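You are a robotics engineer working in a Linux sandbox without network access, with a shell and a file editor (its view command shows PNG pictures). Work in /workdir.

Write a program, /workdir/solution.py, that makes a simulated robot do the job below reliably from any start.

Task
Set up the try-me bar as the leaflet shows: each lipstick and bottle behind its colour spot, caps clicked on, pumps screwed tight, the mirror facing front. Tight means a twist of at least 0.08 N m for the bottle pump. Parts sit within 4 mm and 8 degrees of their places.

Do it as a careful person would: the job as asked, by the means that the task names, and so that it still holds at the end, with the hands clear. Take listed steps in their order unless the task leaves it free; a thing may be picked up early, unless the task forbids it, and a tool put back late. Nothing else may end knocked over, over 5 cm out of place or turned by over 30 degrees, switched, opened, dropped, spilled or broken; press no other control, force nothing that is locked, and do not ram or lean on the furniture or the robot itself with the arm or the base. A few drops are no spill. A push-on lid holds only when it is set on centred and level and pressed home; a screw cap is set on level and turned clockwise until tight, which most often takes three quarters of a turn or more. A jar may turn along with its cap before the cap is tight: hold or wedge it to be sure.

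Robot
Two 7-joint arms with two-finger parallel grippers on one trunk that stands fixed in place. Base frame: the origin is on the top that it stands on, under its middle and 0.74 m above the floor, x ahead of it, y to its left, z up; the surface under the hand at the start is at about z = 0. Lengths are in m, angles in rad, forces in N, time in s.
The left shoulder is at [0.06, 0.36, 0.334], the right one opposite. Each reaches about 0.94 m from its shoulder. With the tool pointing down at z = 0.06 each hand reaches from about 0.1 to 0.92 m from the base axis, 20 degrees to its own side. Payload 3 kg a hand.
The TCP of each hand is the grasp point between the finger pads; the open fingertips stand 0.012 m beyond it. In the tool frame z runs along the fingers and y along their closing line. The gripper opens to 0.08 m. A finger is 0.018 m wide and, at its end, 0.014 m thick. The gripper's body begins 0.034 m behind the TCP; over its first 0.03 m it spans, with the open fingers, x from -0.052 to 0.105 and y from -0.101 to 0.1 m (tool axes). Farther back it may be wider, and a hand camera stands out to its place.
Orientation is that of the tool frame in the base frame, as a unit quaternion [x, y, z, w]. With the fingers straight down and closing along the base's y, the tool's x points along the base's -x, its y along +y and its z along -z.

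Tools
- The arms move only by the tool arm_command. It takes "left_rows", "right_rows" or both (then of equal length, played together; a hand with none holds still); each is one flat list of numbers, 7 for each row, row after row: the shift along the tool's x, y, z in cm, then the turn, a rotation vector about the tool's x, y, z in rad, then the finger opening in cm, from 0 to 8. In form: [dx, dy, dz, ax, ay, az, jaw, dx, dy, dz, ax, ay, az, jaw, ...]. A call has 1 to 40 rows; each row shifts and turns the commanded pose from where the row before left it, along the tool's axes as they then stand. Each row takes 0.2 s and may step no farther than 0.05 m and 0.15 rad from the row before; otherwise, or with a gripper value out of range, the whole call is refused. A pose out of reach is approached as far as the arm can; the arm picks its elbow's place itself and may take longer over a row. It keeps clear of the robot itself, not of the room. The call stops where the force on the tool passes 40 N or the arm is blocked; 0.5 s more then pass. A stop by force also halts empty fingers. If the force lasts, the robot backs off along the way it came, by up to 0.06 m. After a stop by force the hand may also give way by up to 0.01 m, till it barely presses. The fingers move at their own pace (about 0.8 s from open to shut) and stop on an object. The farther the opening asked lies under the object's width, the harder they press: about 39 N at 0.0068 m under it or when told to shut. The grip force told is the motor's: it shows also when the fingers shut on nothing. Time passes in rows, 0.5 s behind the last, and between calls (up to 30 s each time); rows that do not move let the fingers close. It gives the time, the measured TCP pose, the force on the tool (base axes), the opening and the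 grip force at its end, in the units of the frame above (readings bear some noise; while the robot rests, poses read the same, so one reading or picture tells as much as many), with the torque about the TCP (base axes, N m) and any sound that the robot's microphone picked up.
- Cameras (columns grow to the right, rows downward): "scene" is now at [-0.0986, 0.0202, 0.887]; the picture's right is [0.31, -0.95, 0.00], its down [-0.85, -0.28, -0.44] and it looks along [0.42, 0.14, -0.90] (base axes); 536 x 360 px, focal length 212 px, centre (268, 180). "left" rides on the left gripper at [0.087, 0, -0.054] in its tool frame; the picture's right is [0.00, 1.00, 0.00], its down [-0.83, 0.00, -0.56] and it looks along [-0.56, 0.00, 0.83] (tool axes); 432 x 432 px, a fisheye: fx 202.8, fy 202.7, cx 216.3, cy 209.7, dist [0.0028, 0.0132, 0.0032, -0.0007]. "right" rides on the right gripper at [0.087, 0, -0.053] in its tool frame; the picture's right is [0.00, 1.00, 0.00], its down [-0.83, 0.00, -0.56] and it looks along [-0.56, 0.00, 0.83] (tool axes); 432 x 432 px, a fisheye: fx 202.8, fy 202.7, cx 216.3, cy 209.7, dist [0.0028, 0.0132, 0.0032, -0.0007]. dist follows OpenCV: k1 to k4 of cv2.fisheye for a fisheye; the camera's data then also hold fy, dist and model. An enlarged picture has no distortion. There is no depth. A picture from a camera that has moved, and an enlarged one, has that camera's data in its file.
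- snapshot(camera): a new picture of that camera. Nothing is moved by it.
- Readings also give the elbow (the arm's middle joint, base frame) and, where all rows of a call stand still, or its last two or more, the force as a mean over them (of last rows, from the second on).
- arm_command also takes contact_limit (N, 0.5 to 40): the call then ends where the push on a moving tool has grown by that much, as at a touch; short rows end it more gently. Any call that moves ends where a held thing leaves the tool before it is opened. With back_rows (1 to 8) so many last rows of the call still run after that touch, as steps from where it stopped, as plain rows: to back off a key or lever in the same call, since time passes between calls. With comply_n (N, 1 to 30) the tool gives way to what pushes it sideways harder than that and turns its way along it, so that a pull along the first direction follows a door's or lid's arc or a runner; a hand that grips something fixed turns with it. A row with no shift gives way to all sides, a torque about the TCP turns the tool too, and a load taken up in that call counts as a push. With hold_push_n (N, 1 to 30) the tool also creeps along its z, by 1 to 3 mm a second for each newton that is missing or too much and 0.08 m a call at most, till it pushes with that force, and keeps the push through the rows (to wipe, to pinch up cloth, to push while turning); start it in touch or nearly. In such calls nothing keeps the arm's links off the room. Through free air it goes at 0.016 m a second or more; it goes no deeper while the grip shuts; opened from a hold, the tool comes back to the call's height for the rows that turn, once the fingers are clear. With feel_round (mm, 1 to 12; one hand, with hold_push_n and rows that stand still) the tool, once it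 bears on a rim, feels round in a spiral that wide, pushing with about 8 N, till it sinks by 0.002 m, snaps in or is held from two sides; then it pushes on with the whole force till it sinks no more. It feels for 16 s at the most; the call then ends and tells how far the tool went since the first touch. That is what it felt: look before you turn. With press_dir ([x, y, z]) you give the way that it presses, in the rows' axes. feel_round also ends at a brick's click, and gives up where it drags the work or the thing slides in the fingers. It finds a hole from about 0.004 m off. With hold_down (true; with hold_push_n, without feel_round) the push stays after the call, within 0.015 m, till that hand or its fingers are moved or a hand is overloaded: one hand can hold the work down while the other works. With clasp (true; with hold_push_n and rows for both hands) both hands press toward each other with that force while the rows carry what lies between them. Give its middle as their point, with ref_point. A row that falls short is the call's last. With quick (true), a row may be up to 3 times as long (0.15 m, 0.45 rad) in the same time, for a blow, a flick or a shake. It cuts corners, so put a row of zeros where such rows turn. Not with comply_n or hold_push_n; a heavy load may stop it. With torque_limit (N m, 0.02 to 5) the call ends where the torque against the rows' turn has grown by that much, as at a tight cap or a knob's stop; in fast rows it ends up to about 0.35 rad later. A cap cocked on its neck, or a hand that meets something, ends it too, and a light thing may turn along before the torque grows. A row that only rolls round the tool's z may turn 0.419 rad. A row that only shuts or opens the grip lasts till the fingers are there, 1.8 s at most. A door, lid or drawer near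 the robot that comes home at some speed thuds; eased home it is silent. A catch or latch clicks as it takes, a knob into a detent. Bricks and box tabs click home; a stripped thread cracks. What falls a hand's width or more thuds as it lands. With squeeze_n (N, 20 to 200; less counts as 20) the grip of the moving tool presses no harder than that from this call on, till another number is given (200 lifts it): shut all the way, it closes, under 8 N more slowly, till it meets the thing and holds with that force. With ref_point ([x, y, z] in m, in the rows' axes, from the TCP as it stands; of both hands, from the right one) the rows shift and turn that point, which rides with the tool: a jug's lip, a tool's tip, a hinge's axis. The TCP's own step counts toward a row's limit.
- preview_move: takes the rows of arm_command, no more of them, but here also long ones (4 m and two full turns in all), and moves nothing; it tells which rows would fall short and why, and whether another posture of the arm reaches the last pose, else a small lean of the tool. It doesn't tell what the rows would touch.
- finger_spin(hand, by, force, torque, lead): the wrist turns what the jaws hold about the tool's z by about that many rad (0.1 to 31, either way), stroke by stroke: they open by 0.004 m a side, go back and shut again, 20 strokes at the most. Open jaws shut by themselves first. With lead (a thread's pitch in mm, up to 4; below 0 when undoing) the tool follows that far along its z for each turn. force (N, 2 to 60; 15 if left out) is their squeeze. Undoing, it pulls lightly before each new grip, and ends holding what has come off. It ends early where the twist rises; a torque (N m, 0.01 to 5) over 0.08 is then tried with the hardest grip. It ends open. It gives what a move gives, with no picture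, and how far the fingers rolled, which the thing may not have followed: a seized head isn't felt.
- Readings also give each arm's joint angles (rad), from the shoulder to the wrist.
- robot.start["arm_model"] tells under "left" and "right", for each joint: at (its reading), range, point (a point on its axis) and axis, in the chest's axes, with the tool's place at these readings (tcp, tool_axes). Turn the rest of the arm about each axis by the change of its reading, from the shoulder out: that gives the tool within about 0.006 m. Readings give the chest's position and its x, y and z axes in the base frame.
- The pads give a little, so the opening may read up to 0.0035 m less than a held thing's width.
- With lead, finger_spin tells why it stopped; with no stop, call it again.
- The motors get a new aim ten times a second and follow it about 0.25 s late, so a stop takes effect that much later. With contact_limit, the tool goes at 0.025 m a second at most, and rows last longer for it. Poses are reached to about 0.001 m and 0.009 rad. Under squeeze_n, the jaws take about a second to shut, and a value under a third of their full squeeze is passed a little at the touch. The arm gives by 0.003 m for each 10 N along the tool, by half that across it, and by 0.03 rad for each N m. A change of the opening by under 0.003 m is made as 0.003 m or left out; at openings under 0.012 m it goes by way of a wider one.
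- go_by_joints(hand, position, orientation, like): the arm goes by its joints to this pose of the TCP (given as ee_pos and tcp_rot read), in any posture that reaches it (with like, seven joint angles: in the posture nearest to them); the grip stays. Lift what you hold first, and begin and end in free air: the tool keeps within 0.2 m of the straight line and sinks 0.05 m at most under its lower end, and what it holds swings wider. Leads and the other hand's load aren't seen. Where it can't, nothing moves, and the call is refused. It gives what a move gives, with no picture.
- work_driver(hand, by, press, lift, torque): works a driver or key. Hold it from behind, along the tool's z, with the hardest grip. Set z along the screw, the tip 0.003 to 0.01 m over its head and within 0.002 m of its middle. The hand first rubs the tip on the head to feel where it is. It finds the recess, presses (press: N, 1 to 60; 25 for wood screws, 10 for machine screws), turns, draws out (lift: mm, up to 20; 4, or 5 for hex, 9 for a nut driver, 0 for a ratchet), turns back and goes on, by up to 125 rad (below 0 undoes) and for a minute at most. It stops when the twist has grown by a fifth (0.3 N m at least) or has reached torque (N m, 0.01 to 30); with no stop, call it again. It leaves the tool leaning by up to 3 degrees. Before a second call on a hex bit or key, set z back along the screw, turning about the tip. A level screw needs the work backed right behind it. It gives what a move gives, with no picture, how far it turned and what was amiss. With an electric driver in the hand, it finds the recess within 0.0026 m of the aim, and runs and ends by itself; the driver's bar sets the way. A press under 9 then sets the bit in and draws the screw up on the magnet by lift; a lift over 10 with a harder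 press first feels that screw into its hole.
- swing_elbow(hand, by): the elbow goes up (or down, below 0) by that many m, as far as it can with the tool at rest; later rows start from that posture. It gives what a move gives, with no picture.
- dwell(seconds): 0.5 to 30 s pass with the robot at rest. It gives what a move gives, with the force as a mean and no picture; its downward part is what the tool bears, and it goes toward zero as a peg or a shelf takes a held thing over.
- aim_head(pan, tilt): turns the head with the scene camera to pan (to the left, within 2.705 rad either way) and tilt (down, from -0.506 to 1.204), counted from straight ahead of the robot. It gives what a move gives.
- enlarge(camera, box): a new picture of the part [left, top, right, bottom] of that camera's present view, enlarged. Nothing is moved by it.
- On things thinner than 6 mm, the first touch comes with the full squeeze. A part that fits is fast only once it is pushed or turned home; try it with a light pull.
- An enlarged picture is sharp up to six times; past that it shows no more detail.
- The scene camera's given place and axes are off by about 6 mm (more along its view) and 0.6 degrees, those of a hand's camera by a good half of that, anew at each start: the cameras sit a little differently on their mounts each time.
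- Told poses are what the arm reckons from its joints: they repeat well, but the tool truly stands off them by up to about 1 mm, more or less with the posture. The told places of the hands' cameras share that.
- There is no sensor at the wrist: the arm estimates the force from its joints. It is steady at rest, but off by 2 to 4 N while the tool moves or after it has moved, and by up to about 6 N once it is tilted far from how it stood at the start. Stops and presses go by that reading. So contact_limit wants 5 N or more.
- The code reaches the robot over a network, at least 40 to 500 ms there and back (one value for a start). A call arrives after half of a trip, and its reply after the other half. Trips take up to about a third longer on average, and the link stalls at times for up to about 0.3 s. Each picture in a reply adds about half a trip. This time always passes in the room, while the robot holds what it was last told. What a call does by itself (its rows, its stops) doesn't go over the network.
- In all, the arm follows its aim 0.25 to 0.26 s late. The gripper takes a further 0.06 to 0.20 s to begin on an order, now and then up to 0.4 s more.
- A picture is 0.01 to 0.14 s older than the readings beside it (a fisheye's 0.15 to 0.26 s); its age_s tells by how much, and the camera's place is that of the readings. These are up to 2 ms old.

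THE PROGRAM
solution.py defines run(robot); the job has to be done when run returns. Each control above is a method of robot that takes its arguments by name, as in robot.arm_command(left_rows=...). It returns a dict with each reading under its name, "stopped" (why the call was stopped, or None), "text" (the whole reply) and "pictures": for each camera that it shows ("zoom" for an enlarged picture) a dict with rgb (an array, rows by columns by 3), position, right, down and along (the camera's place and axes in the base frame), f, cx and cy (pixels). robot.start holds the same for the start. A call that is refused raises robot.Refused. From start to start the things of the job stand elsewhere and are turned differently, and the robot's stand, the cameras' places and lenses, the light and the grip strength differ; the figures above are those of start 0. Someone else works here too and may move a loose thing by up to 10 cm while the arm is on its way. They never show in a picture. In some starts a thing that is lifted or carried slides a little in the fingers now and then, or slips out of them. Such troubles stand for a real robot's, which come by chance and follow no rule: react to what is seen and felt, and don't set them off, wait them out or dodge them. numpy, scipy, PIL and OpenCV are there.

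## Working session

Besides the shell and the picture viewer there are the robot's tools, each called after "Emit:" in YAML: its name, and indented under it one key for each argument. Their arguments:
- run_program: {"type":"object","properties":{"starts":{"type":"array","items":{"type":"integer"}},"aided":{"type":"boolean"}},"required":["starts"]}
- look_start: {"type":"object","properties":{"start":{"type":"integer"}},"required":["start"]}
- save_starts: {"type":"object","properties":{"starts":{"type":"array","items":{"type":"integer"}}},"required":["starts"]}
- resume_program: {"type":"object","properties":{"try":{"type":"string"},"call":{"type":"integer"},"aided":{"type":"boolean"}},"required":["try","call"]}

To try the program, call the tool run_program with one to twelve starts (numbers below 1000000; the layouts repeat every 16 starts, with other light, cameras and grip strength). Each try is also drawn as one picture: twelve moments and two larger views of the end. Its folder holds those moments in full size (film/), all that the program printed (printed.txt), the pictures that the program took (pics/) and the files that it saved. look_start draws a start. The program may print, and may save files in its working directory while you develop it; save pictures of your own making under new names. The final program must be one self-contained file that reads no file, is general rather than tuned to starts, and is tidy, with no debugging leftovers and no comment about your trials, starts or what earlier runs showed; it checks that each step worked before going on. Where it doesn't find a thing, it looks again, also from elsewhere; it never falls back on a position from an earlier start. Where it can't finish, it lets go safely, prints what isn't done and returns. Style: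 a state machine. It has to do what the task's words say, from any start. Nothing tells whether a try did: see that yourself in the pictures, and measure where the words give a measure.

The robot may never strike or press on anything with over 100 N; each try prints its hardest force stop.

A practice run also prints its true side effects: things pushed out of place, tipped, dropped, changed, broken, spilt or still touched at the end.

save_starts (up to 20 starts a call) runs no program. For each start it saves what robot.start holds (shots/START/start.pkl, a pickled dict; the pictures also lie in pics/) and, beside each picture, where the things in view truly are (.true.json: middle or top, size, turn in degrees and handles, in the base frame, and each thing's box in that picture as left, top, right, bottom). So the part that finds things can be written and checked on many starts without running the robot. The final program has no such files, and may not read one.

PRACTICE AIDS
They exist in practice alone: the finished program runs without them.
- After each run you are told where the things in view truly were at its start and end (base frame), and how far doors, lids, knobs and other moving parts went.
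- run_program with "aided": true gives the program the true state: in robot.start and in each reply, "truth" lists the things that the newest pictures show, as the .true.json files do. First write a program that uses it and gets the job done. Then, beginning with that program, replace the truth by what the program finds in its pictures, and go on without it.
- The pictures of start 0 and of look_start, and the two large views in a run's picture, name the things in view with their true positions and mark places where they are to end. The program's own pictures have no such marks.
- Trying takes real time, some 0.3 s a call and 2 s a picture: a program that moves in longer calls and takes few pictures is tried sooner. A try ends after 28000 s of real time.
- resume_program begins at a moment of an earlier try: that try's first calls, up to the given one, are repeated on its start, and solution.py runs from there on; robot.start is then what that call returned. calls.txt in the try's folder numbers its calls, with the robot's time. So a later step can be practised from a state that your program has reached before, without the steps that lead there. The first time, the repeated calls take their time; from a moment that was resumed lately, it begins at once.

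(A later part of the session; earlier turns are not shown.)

Emit:
run_program:
  starts: [1]
  aided: true

```text
start 1: the program ran to its end; ended at 6 s after 10 calls; force stops 0; side effects: none; picture: runs/003_start1/film.png
truly, at the start (base frame, m): try-me bar middle [0.366, 0.098, 0.016], turned -84.0 degrees; ruby tester lipstick middle [0.382, 0.364, 0.035], turned -84.0 degrees; coral tester lipstick middle [0.287, 0.307, 0.035], turned -119.0 degrees; petal tester lipstick middle [0.391, 0.298, 0.035], turned -73.0 degrees; plum tester lipstick middle [0.259, 0.361, 0.035], turned -73.0 degrees; buff tester bottle middle [0.354, -0.248, 0.037], turned -114.0 degrees; pecan tester bottle middle [0.389, -0.18, 0.037], turned -83.0 degrees; tester mirror middle [0.315, 0.497, 0.067], turned -121.0 degrees; swab pot middle [0.514, -0.15, 0.039], turned 26.0 degrees; lipstick cap middle [0.182, 0.128, 0.021], turned 80.0 degrees; lipstick cap middle [0.204, 0.047, 0.021], turned 81.0 degrees; lipstick cap middle [0.245, 0.03, 0.021], turned 93.0 degrees; lipstick cap middle [0.185, -0.014, 0.021], turned 86.0 degrees; bottle pump middle [0.203, -0.122, 0.052], turned -71.0 degrees; bottle pump middle [0.224, -0.182, 0.052], turned -71.0 degrees; try-me bar leaflet middle [0.595, 0.136, 0.133], turned -96.0 degrees
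truly, at the end (base frame, m): try-me bar middle [0.366, 0.098, 0.016], turned -84.0 degrees; ruby tester lipstick middle [0.382, 0.364, 0.035], turned -84.0 degrees; coral tester lipstick middle [0.287, 0.307, 0.035], turned -119.0 degrees; petal tester lipstick middle [0.391, 0.298, 0.035], turned -73.0 degrees; plum tester lipstick middle [0.259, 0.361, 0.035], turned -73.0 degrees; buff tester bottle middle [0.354, -0.248, 0.037], turned -114.0 degrees; pecan tester bottle middle [0.389, -0.18, 0.037], turned -83.0 degrees; tester mirror middle [0.315, 0.497, 0.067], turned -121.0 degrees; swab pot middle [0.514, -0.15, 0.039], turned 26.0 degrees; lipstick cap middle [0.182, 0.128, 0.021], turned 80.0 degrees; lipstick cap middle [0.204, 0.047, 0.021], turned 81.0 degrees; lipstick cap middle [0.245, 0.03, 0.021], turned 93.0 degrees; lipstick cap middle [0.185, -0.014, 0.021], turned 86.0 degrees; bottle pump middle [0.203, -0.122, 0.052], turned -71.0 degrees; bottle pump middle [0.224, -0.182, 0.052], turned -71.0 degrees; try-me bar leaflet middle [0.595, 0.136, 0.133], turned -96.0 degrees
1]}, {'name': 'coral tester lipstick', 'centre': [0.287, 0.307, 0.035], 'size': [0.02, 0.02, 0.07], 'yaw': -119.0, 'tilt': 0, 'foot_top_z': [0.0, 0.071]}, {'name': 'petal tester lipstick', 'centre': [0.391, 0.298, 0.035], 'size': [0.02, 0.02, 0.07], 'yaw': -73.0, 'tilt': 0, 'foot_top_z': [0.0, 0.071]}, {'name': 'plum tester lipstick', 'centre': [0.259, 0.361, 0.035], 'size': [0.02, 0.02, 0.07], 'yaw': -73.0, 'tilt': 0, 'foot_top_z': [0.0, 0.071]}, {'name': 'buff tester bottle', 'centre': [0.354, -0.248, 0.037], 'size': [0.036, 0.036, 0.073], 'yaw': -114.0, 'tilt': 0, 'foot_top_z': [0.0, 0.073]}, {'name': 'pecan tester bottle', 'centre': [0.389, -0.18, 0.037], 'size': [0.036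, 0.036, 0.073], 'yaw': -83.0, 'tilt': 0, 'foot_top_z': [0.0, 0.073]}, {'name': 'tester mirror', 'centre': [0.315, 0.497, 0.067], 'size': [0.07, 0.006, 0.125], 'yaw': -121.0, 'tilt': 3, 'foot_top_z': [0.004, 0.129]}, {'name': 'swab pot', 'centre': [0.514, -0.15, 0.039], 'size': [0.036, 0.036, 0.078], 'yaw': 26.0, 'tilt': 0, 'foot_top_z': [0.0, 0.078]}, {'name': 'lipstick cap', 'centre': [0.182, 0.128, 0.021], 'size': [0.021, 0.021, 0.042], 'yaw': 80.0, 'tilt': 0, 'foot_top_z': [0.0, 0.042]}, {'name': 'lipstick cap', 'centre': [0.204, 0.047, 0.021], 'size': [0.021, 0.021, 0.042], 'yaw': 81.0, 'tilt': 0, 'foot_top_z': [0.0, 0.042]}, {'name': 'lipstick cap', 'centre': [0.245, 0.03, 0.021], 'size': [0.021, 0.021, 0.042], 'yaw': 93.0, 'tilt': 0, 'foot_top_z': [0.0, 0.042]}, {'name': 'lipstick cap', 'centre': [0.185, -0.014, 0.021], 'size': [0.021, 0.021, 0.042], 'yaw': 86.0, 'tilt': 0, 'foot_top_z': [0.0, 0.042]}, {'name': 'bottle pump', 'centre': [0.203, -0.122, 0.052], 'size': [0.026, 0.026, 0.088], 'yaw': -71.0, 'tilt': 0, 'foot_top_z': [0.008, 0.096]}, {'name': 'bottle pump', 'centre': [0.224, -0.182, 0.052], 'size': [0.026, 0.026, 0.088], 'yaw': -71.0, 'tilt': 0, 'foot_top_z': [0.008, 0.096]}, {'name': 'try-me bar leaflet', 'centre': [0.595, 0.136, 0.133], 'size': [0.42, 0.193, 0.265], 'yaw': -96.0, 'tilt': 0, 'foot_top_z': [0.0, 0.265]}]
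['Refused', '__class__', '__delattr__', '__dict__', '__dir__', '__doc__', '__eq__', '__firstlineno__', '__format__', '__ge__', '__getattr__', '__getattribute__', '__getstate__', '__gt__', '__hash__', '__init__', '__init_subclass__', '__le__', '__lt__', '__module__', '__ne__', '__new__', '__reduce__', '__reduce_ex__', '__repr__', '__setattr__', '__sizeof__', '__static_attributes__', '__str__', '__subclasshook__', '__weakref__', '_answer', '_n', 'start']
```

```bash
cd /workdir; ls -R runs/003_start1; head -c 2500 runs/003_start1/printed.txt; cat runs/003_start1/calls.txt
```

```text
runs/003_start1:
calls.txt
film
film.png
pics
printed.txt
solution.py

runs/003_start1/film:
00_0s.png
01_0s.png
02_0s.png
03_5s.png
04_5s.png
05_5s.png
06_5s.png
07_5s.png
08_5s.png
09_6s.png
10_6s.png
11_6s.png

runs/003_start1/pics:
000_left.json
000_left.png
000_right.json
000_right.png
000_scene.json
000_scene.png
001_zoom.json
001_zoom.png
002_zoom.json
002_zoom.png
003_zoom.json
003_zoom.png
004_zoom.json
004_zoom.png
005_zoom.json
005_zoom.png
006_zoom.json
006_zoom.png
007_zoom.json
007_zoom.png
008_zoom.json
008_zoom.png
009_zoom.json
009_zoom.png
011_zoom.json
011_zoom.png
3.60 times; it has an f, cx and cy of its own
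{'position': array([-0.0939,  0.0087,  0.8887]), 'right': array([ 0.1302, -0.9915,  0.    ]), 'down': array([-0.8784, -0.1153, -0.4638]), 'along': array([ 0.4598,  0.0604, -0.886 ]), 'f': 840.0, 'cx': 278.8, 'cy': 396.0, 'age_s': 0.131, 'rgb': (360, 536, 3)}
7.20 times; it has an f, cx and cy of its own
{'position': array([-0.0939,  0.0087,  0.8887]), 'right': array([ 0.1302, -0.9915,  0.    ]), 'down': array([-0.8784, -0.1153, -0.4638]), 'along': array([ 0.4598,  0.0604, -0.886 ]), 'f': 1679.9, 'cx': 505.6, 'cy': 777.6, 'age_s': 0.106, 'rgb': (360, 536, 3)}
7.20 times; it has an f, cx and cy of its own
{'position': array([-0.0939,  0.0087,  0.8887]), 'right': array([ 0.1302, -0.9915,  0.    ]), 'down': array([-0.8784, -0.1153, -0.4638]), 'along': array([ 0.4598,  0.0604, -0.886 ]), 'f': 1679.9, 'cx': 109.6, 'cy': 777.6, 'age_s': 0.104, 'rgb': (360, 536, 3)}
7.20 times; it has an f, cx and cy of its own
{'position': array([-0.0939,  0.0087,  0.8887]), 'right': array([ 0.1302, -0.9915,  0.    ]), 'down': array([-0.8784, -0.1153, -0.4638]), 'along': array([ 0.4598,  0.0604, -0.886 ]), 'f': 1679.9, 'cx': 505.6, 'cy': 468.0, 'age_s': 0.121, 'rgb': (360, 536, 3)}
7.20 times; it has an f, cx and cy of its own
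{'position': array([-0.0939,  0.0087,  0.8887]), 'right': array([ 0.1302, -0.9915,  0.    ]), 'down': array([-0.8784, -0.1153, -0.4638]), 'along': array([ 0.4598,  0.0604, -0.886 ]), 'f': 1679.9, 'cx': 109.6, 'cy': 468.0, 'age_s': 0.129, 'rgb': (360, 536, 3)}
6.31 times; it has an f, cx and cy of its own
{'position': array([-0.0939,  0.0087,  0.8887]), 'right': array([ 0.1302, -0.9915,  0.    ]), 'down': array([-0.8784, -0.1153, -0.4638]), 'along': array([ 0.4598,  0.0604, -0.886 ]), 'f': 1471.3, 'cx': 302.7, 'cy': 195.8, 'age_s': 0.114, 'rgb': (360, 536, 3)}
6.55 times; it has an f, cx and cy of its own
{'position': array([-0.0939,  0.0087,  0.8887]), 'right': array([ 0.1302, -0.9915,  0.    ]), 'down': array([-0.8784, -0.1153, -0.4638]), 'along': array([ 0.4598,  0.0604, -0.886 ]), 'f': 1527.2, 'cx': 287.6, 'cy': -98.2, 'age_s': 0.111, 'rgb': (360, 536, 3)}
5.14 times; it has an f, cx and cy of its own
{'position': array([-0.0939,  0.0087,  0.8887]), 'right': array([ 0.1302, -0.9915,  0.    ]), 'down': array([-0.8784, -0.1153, -0.4638]), 'along': array([ 0.4598,  0.0604, -0.886 ]), 'f': 1200.0, 'cx': -50.9, 'cy': 102.9, 'age_s': 0.129, 'rgb': (360, 536, 3)}
6.00 times; it has an f, cx and cy of its own
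{'posit1 0.2 s enlarge
2 0.9 s enlarge
3 1.5 s enlarge
4 2.1 s enlarge
5 2.8 s enlarge
6 3.4 s enlarge
7 4.1 s enlarge
8 4.7 s enlarge
9 5.4 s enlarge
10 6.0 s enlarge
```

View /workdir/runs/003_start1/film.png

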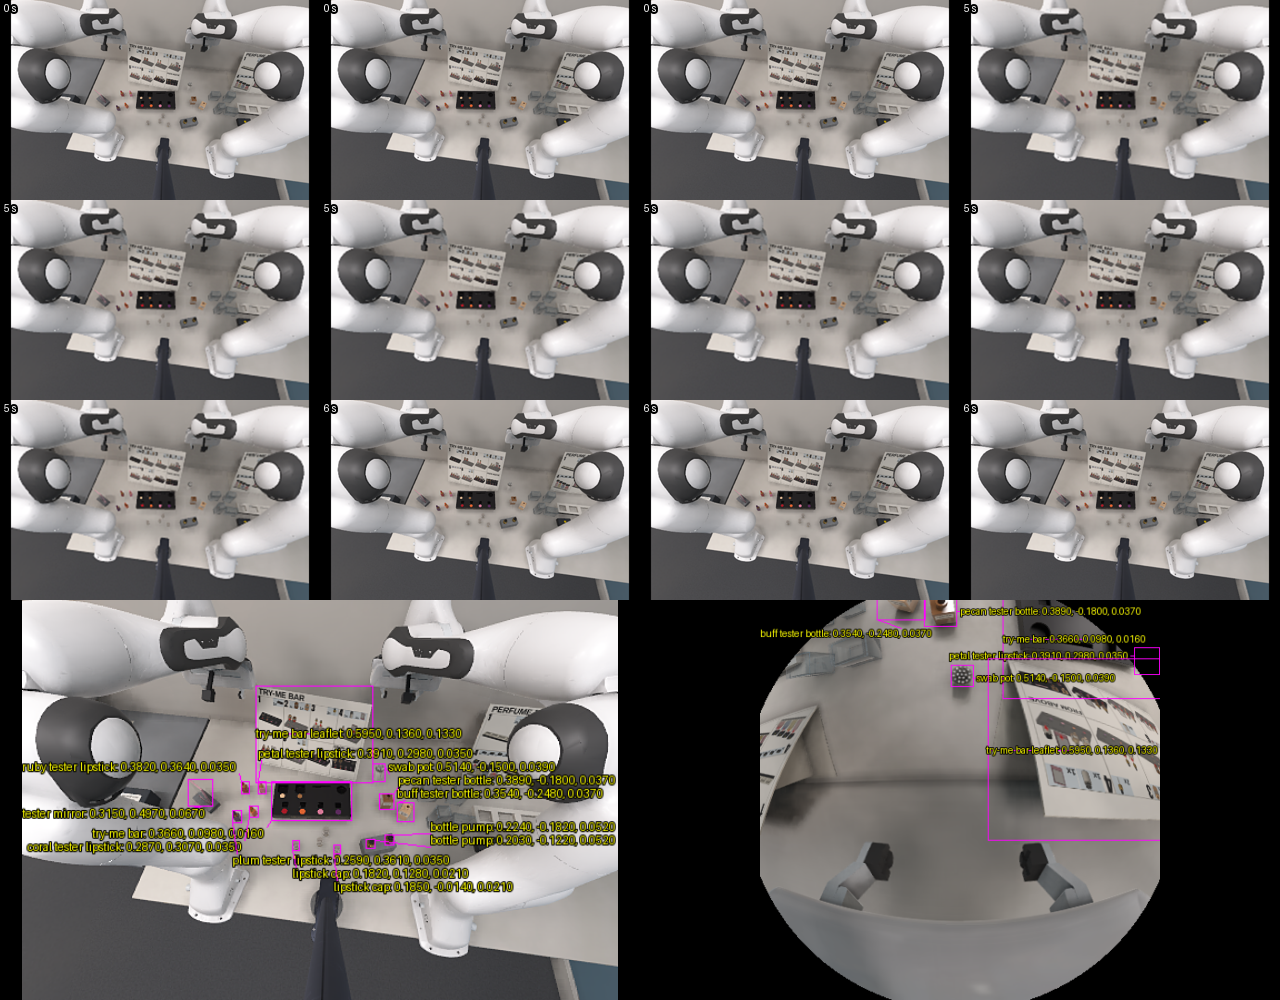

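```bash
cd /workdir; cat > mont.py <<'E'
import sys,glob
from PIL import Image
def mont(files,out,cols=2,scale=1.0):
    ims=[Image.open(f).convert('RGB') for f in files]
    ims=[i.resize((int(i.width*scale),int(i.height*scale)),Image.LANCZOS) for i in ims]
    w=max(i.width for i in ims);h=max(i.height for i in ims)
    rows=(len(ims)+cols-1)//cols
    M=Image.new('RGB',(w*cols,h*rows))
    for k,i in enumerate(ims): M.paste(i,((k%cols)*w,(k//cols)*h))
    M.save(out)
if __name__=='__main__':
    mont(sys.argv[4:],sys.argv[1],int(sys.argv[2]),float(sys.argv[3]))
E
mkdir -p v; P=runs/003_start1/pics; python3 mont.py v/a.png 2 1.4 $P/00[2-5]_zoom.png; python3 mont.py v/b.png 2 1.2 $P/00[16-9]_zoom.png $P/011_zoom.png
```

```text
(no output)
```

View /workdir/v/a.png

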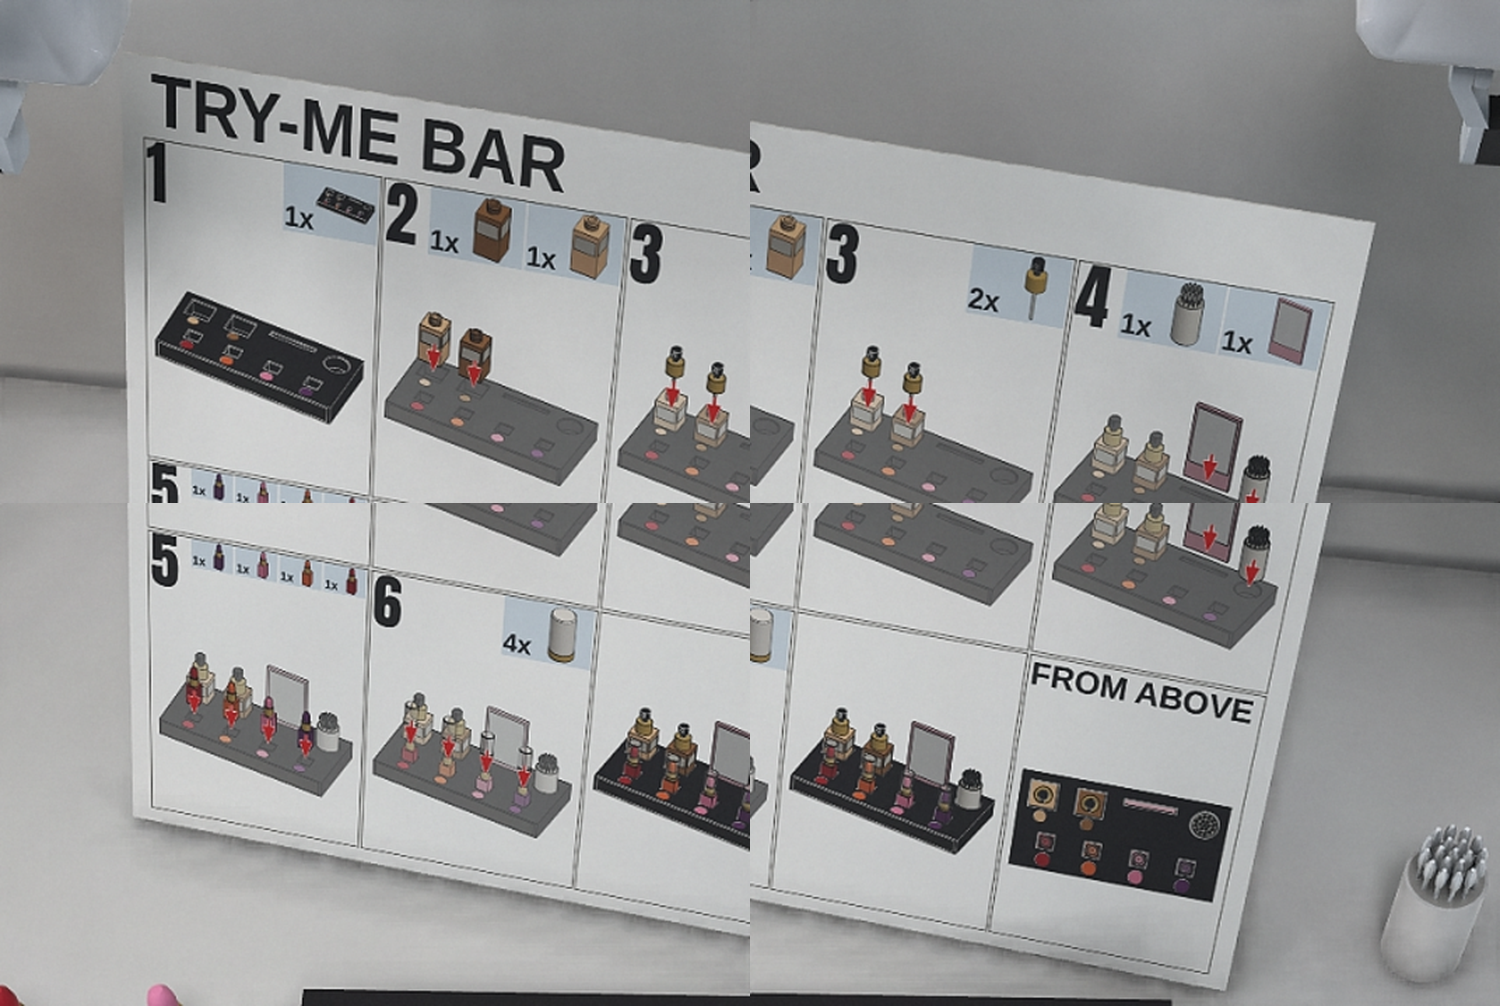

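View /workdir/v/b.png

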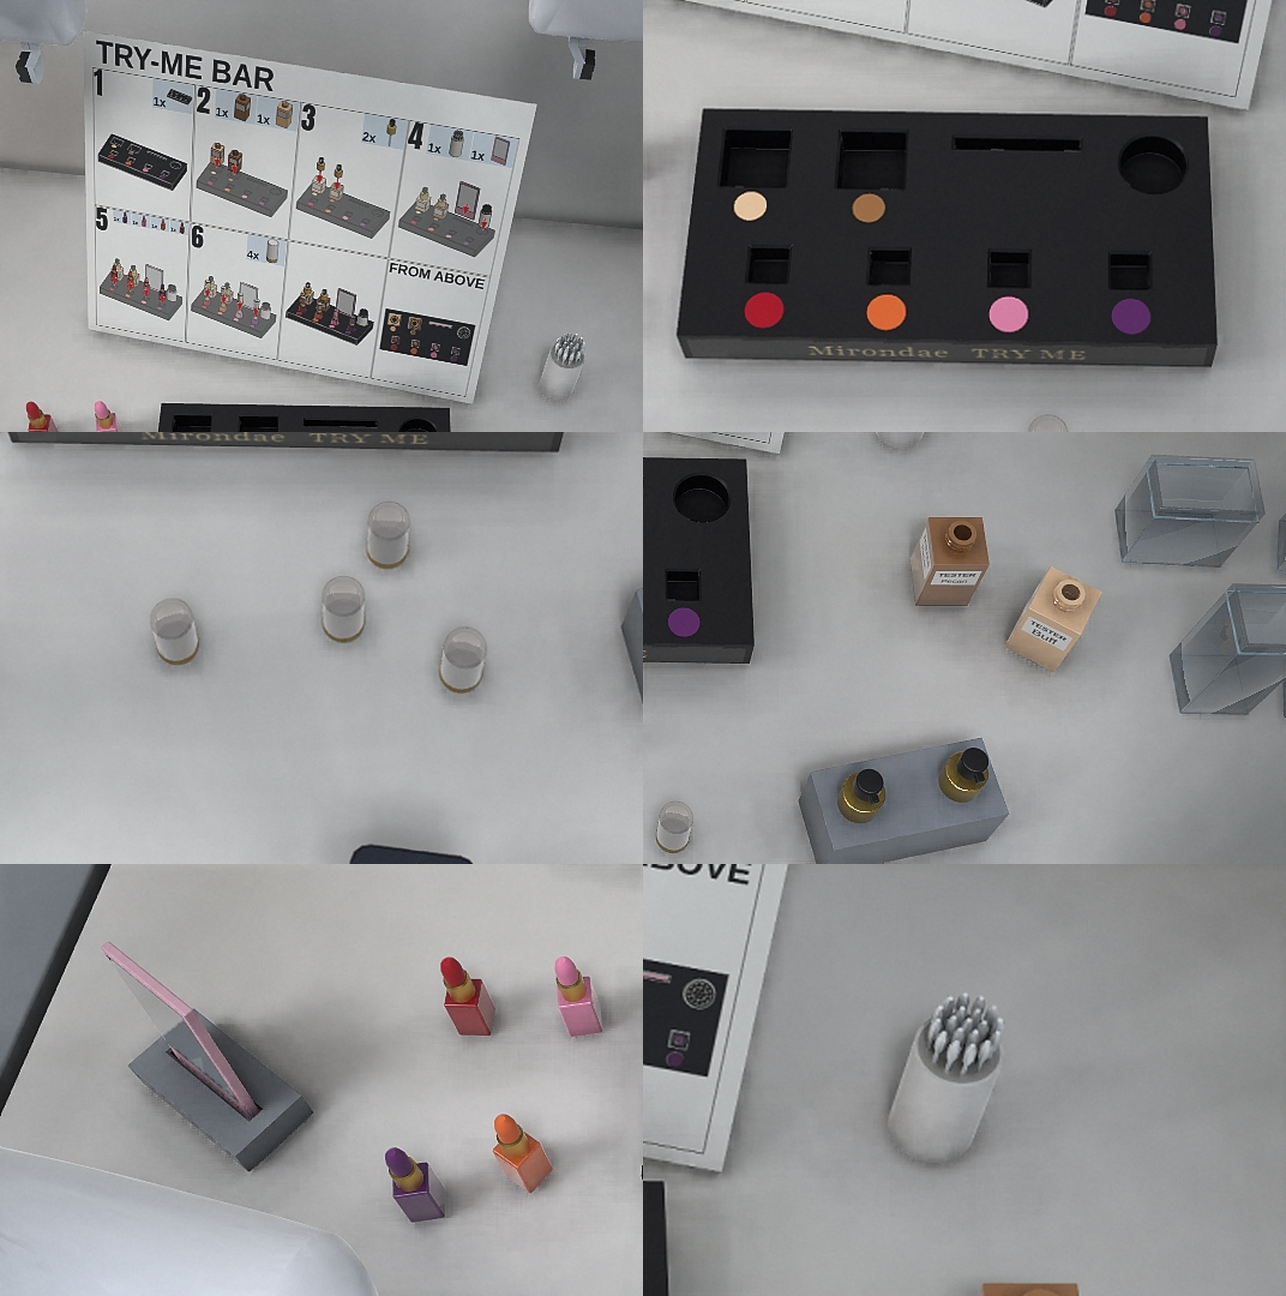

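```bash
cd /workdir; python3 - <<'E'
import pickle
from PIL import Image
M=Image.new('RGB',(4*400,4*270))
for s in range(16):
    d=pickle.load(open(f'shots/{s}/start.pkl','rb'))
    p=d['pictures']['scene']
    print(s,p['position'],p['f'],d['head pan, tilt'],d['chest position'],d['left_ee_pos'],d['right_ee_pos'],d['pictures']['left']['f'],d['pictures']['left']['cx'],d['arm_model']['left']['point'][0])
    M.paste(Image.fromarray(p['rgb']).crop((68,40,468,310)),((s%4)*400,(s//4)*270))
M.save('v/a.png')
E
cat > solution.py <<'E'
import numpy as np, time
from scipy.spatial.transform import Rotation as Rot
DOWN=np.diag([-1.,1,-1])
def run(robot):
    st={'r':robot.start}
    def pose(h): return np.array(st['r'][h+'_ee_pos']),Rot.from_quat(st['r'][h+'_tcp_rot']).as_matrix()
    def move(h,p,R,jaw=8,**kw):
        p0,R0=pose(h); p=np.array(p,float)
        rv=Rot.from_matrix(R0.T@R).as_rotvec()
        n=int(max(np.linalg.norm(p-p0)/0.04,np.linalg.norm(rv)/0.14))+1
        rows=[];Rk=R0
        for k in range(n):
            rows+=list(Rk.T@(p-p0)/n*100)+list(rv/n)+[jaw]; Rk=Rk@Rot.from_rotvec(rv/n).as_matrix()
        t=time.time()
        st['r']=robot.arm_command(**{h+'_rows':[float(x) for x in rows]},**kw)
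        p1,R1=pose(h)
        print(h,n,'err',np.round((p1-p)*1000,2),np.round(Rot.from_matrix(R.T@R1).as_rotvec(),4),st['r']['stopped'],list(st['r'].get('pictures',{})),time.time()-t)
    Rz=lambda a:Rot.from_euler('z',a,degrees=True).as_matrix()
    Rx=lambda a:Rot.from_euler('x',a,degrees=True).as_matrix()
    Ry=lambda a:Rot.from_euler('y',a,degrees=True).as_matrix()
    move('right',[0.38,-0.15,0.33],DOWN)
    print(st['r']['text']); print(st['r'].keys())
    move('right',[0.38,-0.15,0.33],DOWN)
    move('right',[0.38,-0.15,0.33],DOWN)
    move('left',[0.38,0.2,0.33],Rz(-90)@DOWN)
    move('left',[0.38,0.15,0.38],Rz(-90)@Ry(-45)@DOWN)
    print(st['r']['text'])
    def shots():
        r=robot.snapshot(camera='left'); print(r['text'],r.keys())
        r=robot.enlarge(camera='left',box=[116,130,316,330]); print(r['text'],{k:(v if k!='rgb' else v.shape) for k,v in r["pictures"]["zoom"].items()})
    shots()
    robot.snapshot(camera='scene')
    move('right',[0.38,-0.15,0.33],Rz(90)@DOWN)
    shots()
    move('right',[0.38,-0.15,0.33],Rz(180)@DOWN,jaw=2)
    shots()
    print(st['r']['text'])
    print(robot.preview_move(right_rows=[0,0,0,0,0,-2.0,2])['text'])
    print(robot.preview_move(right_rows=[0,0,0,0,0,2.0,2]))
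    move('right',[0.38,-0.15,0.33],Rz(45)@DOWN,jaw=2)
    move('right',[0.38,-0.15,0.33],Rz(-80)@DOWN,jaw=2)
    shots()
    r=robot.enlarge(camera='right',box=[166,240,266,340]);print(r['text'],{k:(v if k!='rgb' else v.shape) for k,v in r["pictures"]["zoom"].items()})
    robot.snapshot(camera='right')
E
```

```text
0 [-0.0986  0.0202  0.887 ] 211.8 [0.318, 1.115] [0.0001, -0.0, 0.3338] [0.5508, 0.3831, 0.2544] [0.6409, -0.1458, 0.3054] 202.8 216.3 [0.06, 0.36, 0.0]
1 [-0.0939  0.0087  0.8887] 233.3 [0.131, 1.089] [0.0001, 0.0, 0.334] [0.5285, 0.377, 0.3451] [0.6146, -0.1552, 0.3235] 202.8 216.3 [0.06, 0.36, 0.0]
2 [-0.0948  0.0098  0.888 ] 250.5 [0.15, 1.098] [0.0001, 0.0001, 0.3341] [0.5431, 0.3951, 0.2735] [0.5087, -0.104, 0.3279] 202.8 216.3 [0.06, 0.36, 0.0]
3 [-0.0967  0.0118  0.8868] 233.7 [0.185, 1.119] [-0.0001, -0.0002, 0.3339] [0.5644, 0.3544, 0.2674] [0.5282, -0.1498, 0.3519] 202.8 216.3 [0.06, 0.36, 0.0]
4 [-0.0969 -0.0105  0.8863] 235.2 [-0.166, 1.124] [-0.0003, -0.0001, 0.3339] [0.5091, 0.1858, 0.2938] [0.5444, -0.2521, 0.3497] 202.8 216.3 [0.06, 0.36, 0.0]
5 [-0.0965  0.0062  0.8862] 206.4 [0.096, 1.126] [-0.0001, -0.0001, 0.334] [0.4582, 0.311, 0.3453] [0.5971, -0.0624, 0.3198] 202.8 216.3 [0.06, 0.36, 0.0]
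6 [-0.0964  0.0157  0.8877] 215.6 [0.243, 1.103] [0.0001, -0.0001, 0.334] [0.4407, 0.345, 0.3322] [0.6057, -0.0927, 0.3163] 202.8 216.3 [0.06, 0.36, 0.0]
7 [-0.0953  0.002   0.8871] 248.4 [0.031, 1.114] [-0.0, 0.0001, 0.3342] [0.4957, 0.1847, 0.2477] [0.6272, -0.2956, 0.3563] 202.8 216.3 [0.06, 0.36, 0.0]
8 [-0.0925  0.0192  0.8922] 200.9 [0.278, 1.038] [-0.0, 0.0, 0.334] [0.5643, 0.2602, 0.2524] [0.6252, -0.2229, 0.2779] 202.8 216.3 [0.06, 0.36, 0.0]
9 [-0.0897  0.0057  0.8925] 204.5 [0.082, 1.033] [-0.0, -0.0002, 0.3339] [0.5638, 0.1413, 0.2492] [0.5686, -0.2252, 0.3082] 202.8 216.3 [0.06, 0.36, 0.0]
10 [-0.0968  0.0146  0.8872] 256.1 [0.227, 1.112] [0.0, 0.0001, 0.334] [0.571, 0.3364, 0.2793] [0.5543, -0.1882, 0.26] 202.8 216.3 [0.06, 0.36, 0.0]
11 [-0.0959  0.0166  0.8883] 223.7 [0.253, 1.094] [-0.0, -0.0, 0.334] [0.6393, 0.2609, 0.3468] [0.5858, -0.3147, 0.2625] 202.8 216.3 [0.06, 0.36, 0.0]
12 [-0.0945  0.0112  0.8885] 222.2 [0.169, 1.089] [0.0, -0.0001, 0.3339] [0.5492, 0.2808, 0.2665] [0.6149, -0.1352, 0.2899] 202.8 216.3 [0.06, 0.36, 0.0]
13 [-0.0994  0.0188  0.8859] 238.7 [0.3, 1.131] [-0.0001, 0.0, 0.3341] [0.5019, 0.4467, 0.3095] [0.6192, -0.1332, 0.2916] 202.8 216.3 [0.06, 0.36, 0.0]
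14 [-0.0953  0.0078  0.8874] 209.9 [0.12, 1.108] [-0.0001, 0.0001, 0.3341] [0.5652, 0.2543, 0.2721] [0.5282, -0.1855, 0.299] 202.8 216.3 [0.06, 0.36, 0.0]
15 [-0.0963 -0.0012  0.8862] 203.0 [-0.017, 1.127] [0.0001, 0.0001, 0.3339] [0.6017, 0.3008, 0.2645] [0.497, -0.2356, 0.2707] 202.8 216.3 [0.06, 0.36, 0.0]
```

View /workdir/v/a.png

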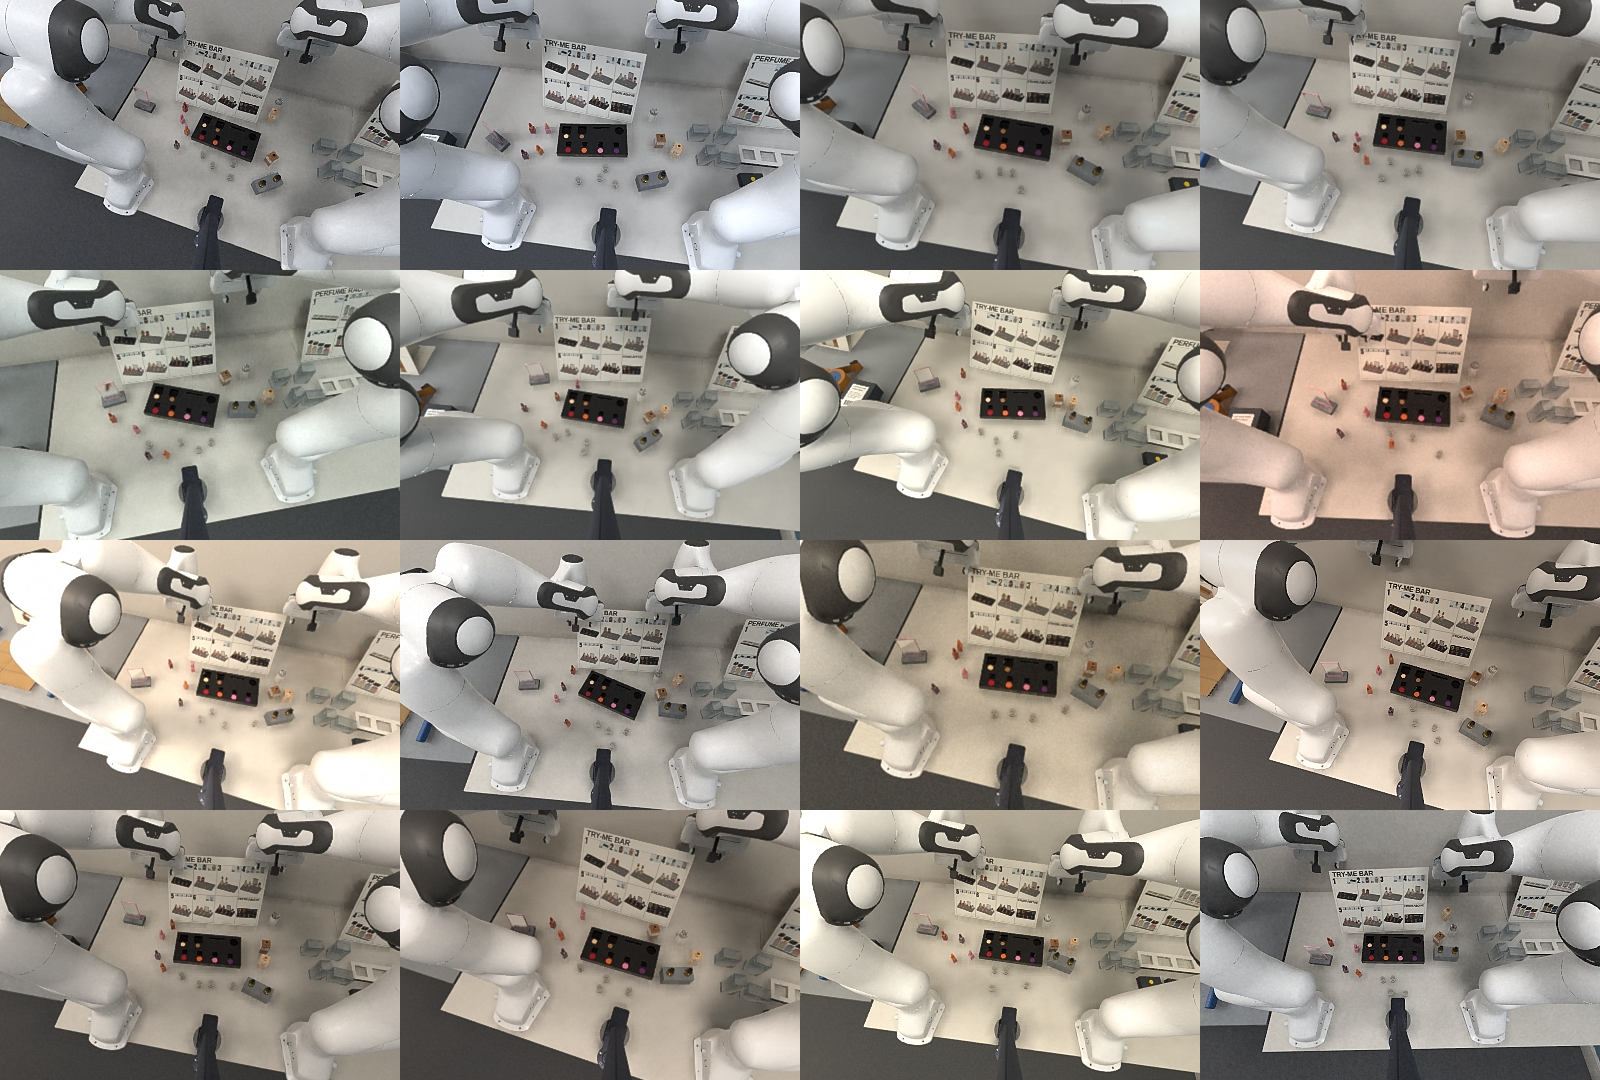

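Emit:
run_program:
  starts: [1]

```text
start 1: the program ran to its end; ended at 33 s after 22 calls; force stops 0; side effects: none; picture: runs/004_start1/film.png
truly, at the start (base frame, m): try-me bar middle [0.366, 0.098, 0.016], turned -84.0 degrees; ruby tester lipstick middle [0.382, 0.364, 0.035], turned -84.0 degrees; coral tester lipstick middle [0.287, 0.307, 0.035], turned -119.0 degrees; petal tester lipstick middle [0.391, 0.298, 0.035], turned -73.0 degrees; plum tester lipstick middle [0.259, 0.361, 0.035], turned -73.0 degrees; buff tester bottle middle [0.354, -0.248, 0.037], turned -114.0 degrees; pecan tester bottle middle [0.389, -0.18, 0.037], turned -83.0 degrees; tester mirror middle [0.315, 0.497, 0.067], turned -121.0 degrees; swab pot middle [0.514, -0.15, 0.039], turned 26.0 degrees; lipstick cap middle [0.182, 0.128, 0.021], turned 80.0 degrees; lipstick cap middle [0.204, 0.047, 0.021], turned 81.0 degrees; lipstick cap middle [0.245, 0.03, 0.021], turned 93.0 degrees; lipstick cap middle [0.185, -0.014, 0.021], turned 86.0 degrees; bottle pump middle [0.203, -0.122, 0.052], turned -71.0 degrees; bottle pump middle [0.224, -0.182, 0.052], turned -71.0 degrees; try-me bar leaflet middle [0.595, 0.136, 0.133], turned -96.0 degrees
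truly, at the end (base frame, m): try-me bar middle [0.366, 0.098, 0.016], turned -84.0 degrees; ruby tester lipstick middle [0.382, 0.364, 0.035], turned -84.0 degrees; coral tester lipstick middle [0.287, 0.307, 0.035], turned -119.0 degrees; petal tester lipstick middle [0.391, 0.298, 0.035], turned -73.0 degrees; plum tester lipstick middle [0.259, 0.361, 0.035], turned -73.0 degrees; buff tester bottle middle [0.354, -0.248, 0.037], turned -114.0 degrees; pecan tester bottle middle [0.389, -0.18, 0.037], turned -83.0 degrees; tester mirror middle [0.315, 0.497, 0.067], turned -121.0 degrees; swab pot middle [0.514, -0.15, 0.039], turned 26.0 degrees; lipstick cap middle [0.182, 0.128, 0.021], turned 80.0 degrees; lipstick cap middle [0.204, 0.047, 0.021], turned 81.0 degrees; lipstick cap middle [0.245, 0.03, 0.021], turned 93.0 degrees; lipstick cap middle [0.185, -0.014, 0.021], turned 86.0 degrees; bottle pump middle [0.203, -0.122, 0.052], turned -71.0 degrees; bottle pump middle [0.224, -0.182, 0.052], turned -71.0 degrees; pump holder middle [0.214, -0.152, 0.028], turned -71.0 degrees
ition': array([0.3811, 0.2471, 0.3558]), 'right': array([1.e+00, 0.e+00, 7.e-04]), 'down': array([-6.000e-04, -1.909e-01,  9.816e-01]), 'along': array([ 2.000e-04, -9.816e-01, -1.909e-01]), 'f': 351.1, 'cx': 216.6, 'cy': 165.4, 'age_s': 0.179, 'rgb': (432, 432, 3)}
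right 12 err [-0.1 -0.2  0.3] [-0.    -0.004 -0.   ] None [] 1.2556512355804443
taken dict_keys(['stopped', 'text', 'taken', 'pictures'])
1.73 times; it has an f, cx and cy of its own {'position': array([0.3811, 0.2471, 0.3558]), 'right': array([1.e+00, 1.e-04, 7.e-04]), 'down': array([-6.000e-04, -1.910e-01,  9.816e-01]), 'along': array([ 2.000e-04, -9.816e-01, -1.910e-01]), 'f': 351.1, 'cx': 216.6, 'cy': 165.4, 'age_s': 0.174, 'rgb': (432, 432, 3)}
t: 19.8
left_ee_pos: [0.3807, 0.1511, 0.3792]
left_tcp_rot: [0.654, 0.654, -0.27, 0.269]
left_force: [-1.7, 3.3, -1.0]
left_wrist_torque: [-0.33, 0.11, 0.2]
left_opening: 0.0799
left_gripper_force: 0.0
left_joint angles: [0.695, -0.74, -0.34, 2.745, 0.646, 0.873, -1.534]
left_elbow: [-0.0422, 0.4809, 0.6199]
right_ee_pos: [0.3799, -0.1502, 0.3303]
right_tcp_rot: [1.0, 0.0, -0.002, 0.0]
right_force: [1.6, 1.4, 0.4]
right_wrist_torque: [-0.05, 0.16, 0.15]
right_opening: 0.0194
right_gripper_force: 0.2
right_joint angles: [0.97, -0.541, -0.363, 2.574, -0.204, 1.091, -2.389]
right_elbow: [0.0299, -0.4558, 0.6451]
right joints allow a turn about the tool's z of: [5.411, -1.92]
chest position: [0.0001, 0.0, 0.334]
chest axes: [[1.0, 0.0, 0.0], [0.0, 1.0, 0.0], [0.0, 0.0, 1.0]]
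head pan, tilt: [0.131, 1.089]
every row is in reach
{'stopped': None, 'text': 'every row is in reach', 'every row is in reach': '', 'pictures': {}}
right 17 err [0.5 0.2 0.7] [-0.0037 -0.0015  0.004 ] None [] 1.549283742904663
right 16 err [0.2 0.  1.1] [ 0.0005 -0.0056  0.0032] None [] 1.571584939956665
taken dict_keys(['stopped', 'text', 'taken', 'pictures'])
1.73 times; it has an f, cx and cy of its own {'position': array([0.3811, 0.2471, 0.3558]), 'right': array([1.e+00, 1.e-04, 7.e-04]), 'down': array([-6.000e-04, -1.909e-01,  9.817e-01]), 'along': array([ 2.000e-04, -9.817e-01, -1.909e-01]), 'f': 351.1, 'cx': 216.6, 'cy': 165.4, 'age_s': 0.195, 'rgb': (432, 432, 3)}
3.48 times; it has an f, cx and cy of its own {'position': array([ 0.3654, -0.0651,  0.3838]), 'right': array([ 9.849e-01,  1.734e-01, -2.000e-04]), 'down': array([ 0.1431, -0.812 ,  0.5659]), 'along': array([ 0.0979, -0.5573, -0.8245]), 'f': 705.4, 'cx': 217.2, 'cy': -106.5, 'age_s': 0.189, 'rgb': (432, 432, 3)}
```

```bash
cd /workdir; P=runs/004_start1; head -c 2600 $P/printed.txt; cat $P/calls.txt | tr '\n' ';'; ls $P/pics/*.png; python3 mont.py v/a.png 3 1.1 $(ls $P/pics/*.png | grep -v 000_ | grep -v left)
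```

```text
right 6 err [-0.7  0.  -0.2] [ 0.    -0.006  0.   ] None [] 0.7796146869659424
t: 1.9
left_ee_pos: [0.5286, 0.377, 0.345]
left_tcp_rot: [0.0, 1.0, 0.0, 0.0]
left_force: [0.4, -0.3, 0.2]
left_wrist_torque: [-0.03, 0.09, 0.0]
left_opening: 0.0799
left_gripper_force: 0.0
left_joint angles: [-0.031, -0.244, -0.005, 2.307, -0.002, 1.08, -0.037]
left_elbow: [0.0629, 0.361, 0.661]
right_ee_pos: [0.3793, -0.15, 0.3298]
right_tcp_rot: [0.0, 1.0, 0.0, 0.003]
right_force: [-0.6, -0.6, -1.5]
right_wrist_torque: [0.29, -0.09, 0.08]
right_opening: 0.0799
right_gripper_force: 0.0
right_joint angles: [0.379, -0.52, 0.19, 2.587, 0.105, 1.066, 0.494]
right_elbow: [-0.0269, -0.3779, 0.6481]
right joints allow a turn about the tool's z of: [2.269, -5.061]
chest position: [0.0001, 0.0, 0.334]
chest axes: [[1.0, 0.0, 0.0], [0.0, 1.0, 0.0], [0.0, 0.0, 1.0]]
head pan, tilt: [0.131, 1.089]
dict_keys(['stopped', 'text', 't', 'left_ee_pos', 'left_tcp_rot', 'left_force', 'left_wrist_torque', 'left_opening', 'left_gripper_force', 'left_joint angles', 'left_elbow', 'right_ee_pos', 'right_tcp_rot', 'right_force', 'right_wrist_torque', 'right_opening', 'right_gripper_force', 'right_joint angles', 'right_elbow', "right joints allow a turn about the tool's z of", 'chest position', 'chest axes', 'head pan, tilt', 'pictures'])
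right 1 err [ 0.7  0.2 -0.6] [0.002 0.01  0.   ] None [] 0.44431376457214355
right 1 err [-0.2  0.2  0.6] [-0.002 -0.006  0.   ] None [] 0.5220677852630615
left 12 err [-0.6 -0.5  1.3] [-0.0042 -0.0014  0.0028] None [] 1.2665536403656006
left 6 err [ 0.7  1.  -0.9] [-0.0018  0.0031 -0.0008] None [] 0.941098690032959
t: 9.7
left_ee_pos: [0.3807, 0.151, 0.3791]
left_tcp_rot: [0.653, 0.654, -0.269, 0.27]
left_force: [-1.7, 3.2, -0.9]
left_wrist_torque: [-0.31, 0.11, 0.2]
left_opening: 0.0799
left_gripper_force: 0.1
left_joint angles: [0.696, -0.74, -0.34, 2.747, 0.648, 0.873, -1.534]
left_elbow: [-0.0422, 0.4809, 0.6199]
right_ee_pos: [0.3799, -0.15, 0.3305]
right_tcp_rot: [0.0, 1.0, 0.001, 0.003]
right_force: [-0.3, 0.9, -0.9]
right_wrist_torque: [0.01, -0.07, 0.02]
right_opening: 0.0799
right_gripper_force: 0.1
right_joint angles: [0.379, -0.52, 0.19, 2.583, 0.105, 1.068, 0.494]
right_elbow: [-0.0261, -0.377, 0.649]
left joints allow a turn about the tool's z of: [3.316, -3.84]
chest position: [0.0001, 0.0, 0.334]
chest axes: [[1.0, 0.0, 0.0], [0.0, 1.0, 0.0], [0.0, 0.0, 1.0]]
head pan, tilt: [0.131, 1.089]
taken dict_keys(['stopped', 'text', 'taken', 'pictures'])
1.73 times; it has an f, cx and cy of its own {'position': array([0.3811, 0.2471, 0.3558]), 'right': arra1 1.9 s arm_command;2 3.1 s arm_command;3 4.2 s arm_command;4 7.5 s arm_command;5 9.7 s arm_command;6 10.1 s snapshot;7 10.7 s enlarge;8 11.4 s snapshot;9 15.1 s arm_command;10 15.6 s snapshot;11 16.2 s enlarge;12 19.8 s arm_command;13 20.2 s snapshot;14 20.8 s enlarge;15 21.4 s preview_move;16 21.9 s preview_move;17 26.2 s arm_command;18 30.3 s arm_command;19 30.8 s snapshot;20 31.4 s enlarge;21 32.0 s enlarge;22 32.7 s snapshot;runs/004_start1/pics/000_left.png
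runs/004_start1/pics/000_right.png
runs/004_start1/pics/000_scene.png
runs/004_start1/pics/007_left.png
runs/004_start1/pics/008_zoom.png
runs/004_start1/pics/009_scene.png
runs/004_start1/pics/011_left.png
runs/004_start1/pics/012_zoom.png
runs/004_start1/pics/015_left.png
runs/004_start1/pics/016_zoom.png
runs/004_start1/pics/022_left.png
runs/004_start1/pics/023_zoom.png
runs/004_start1/pics/025_zoom.png
runs/004_start1/pics/026_right.png
```

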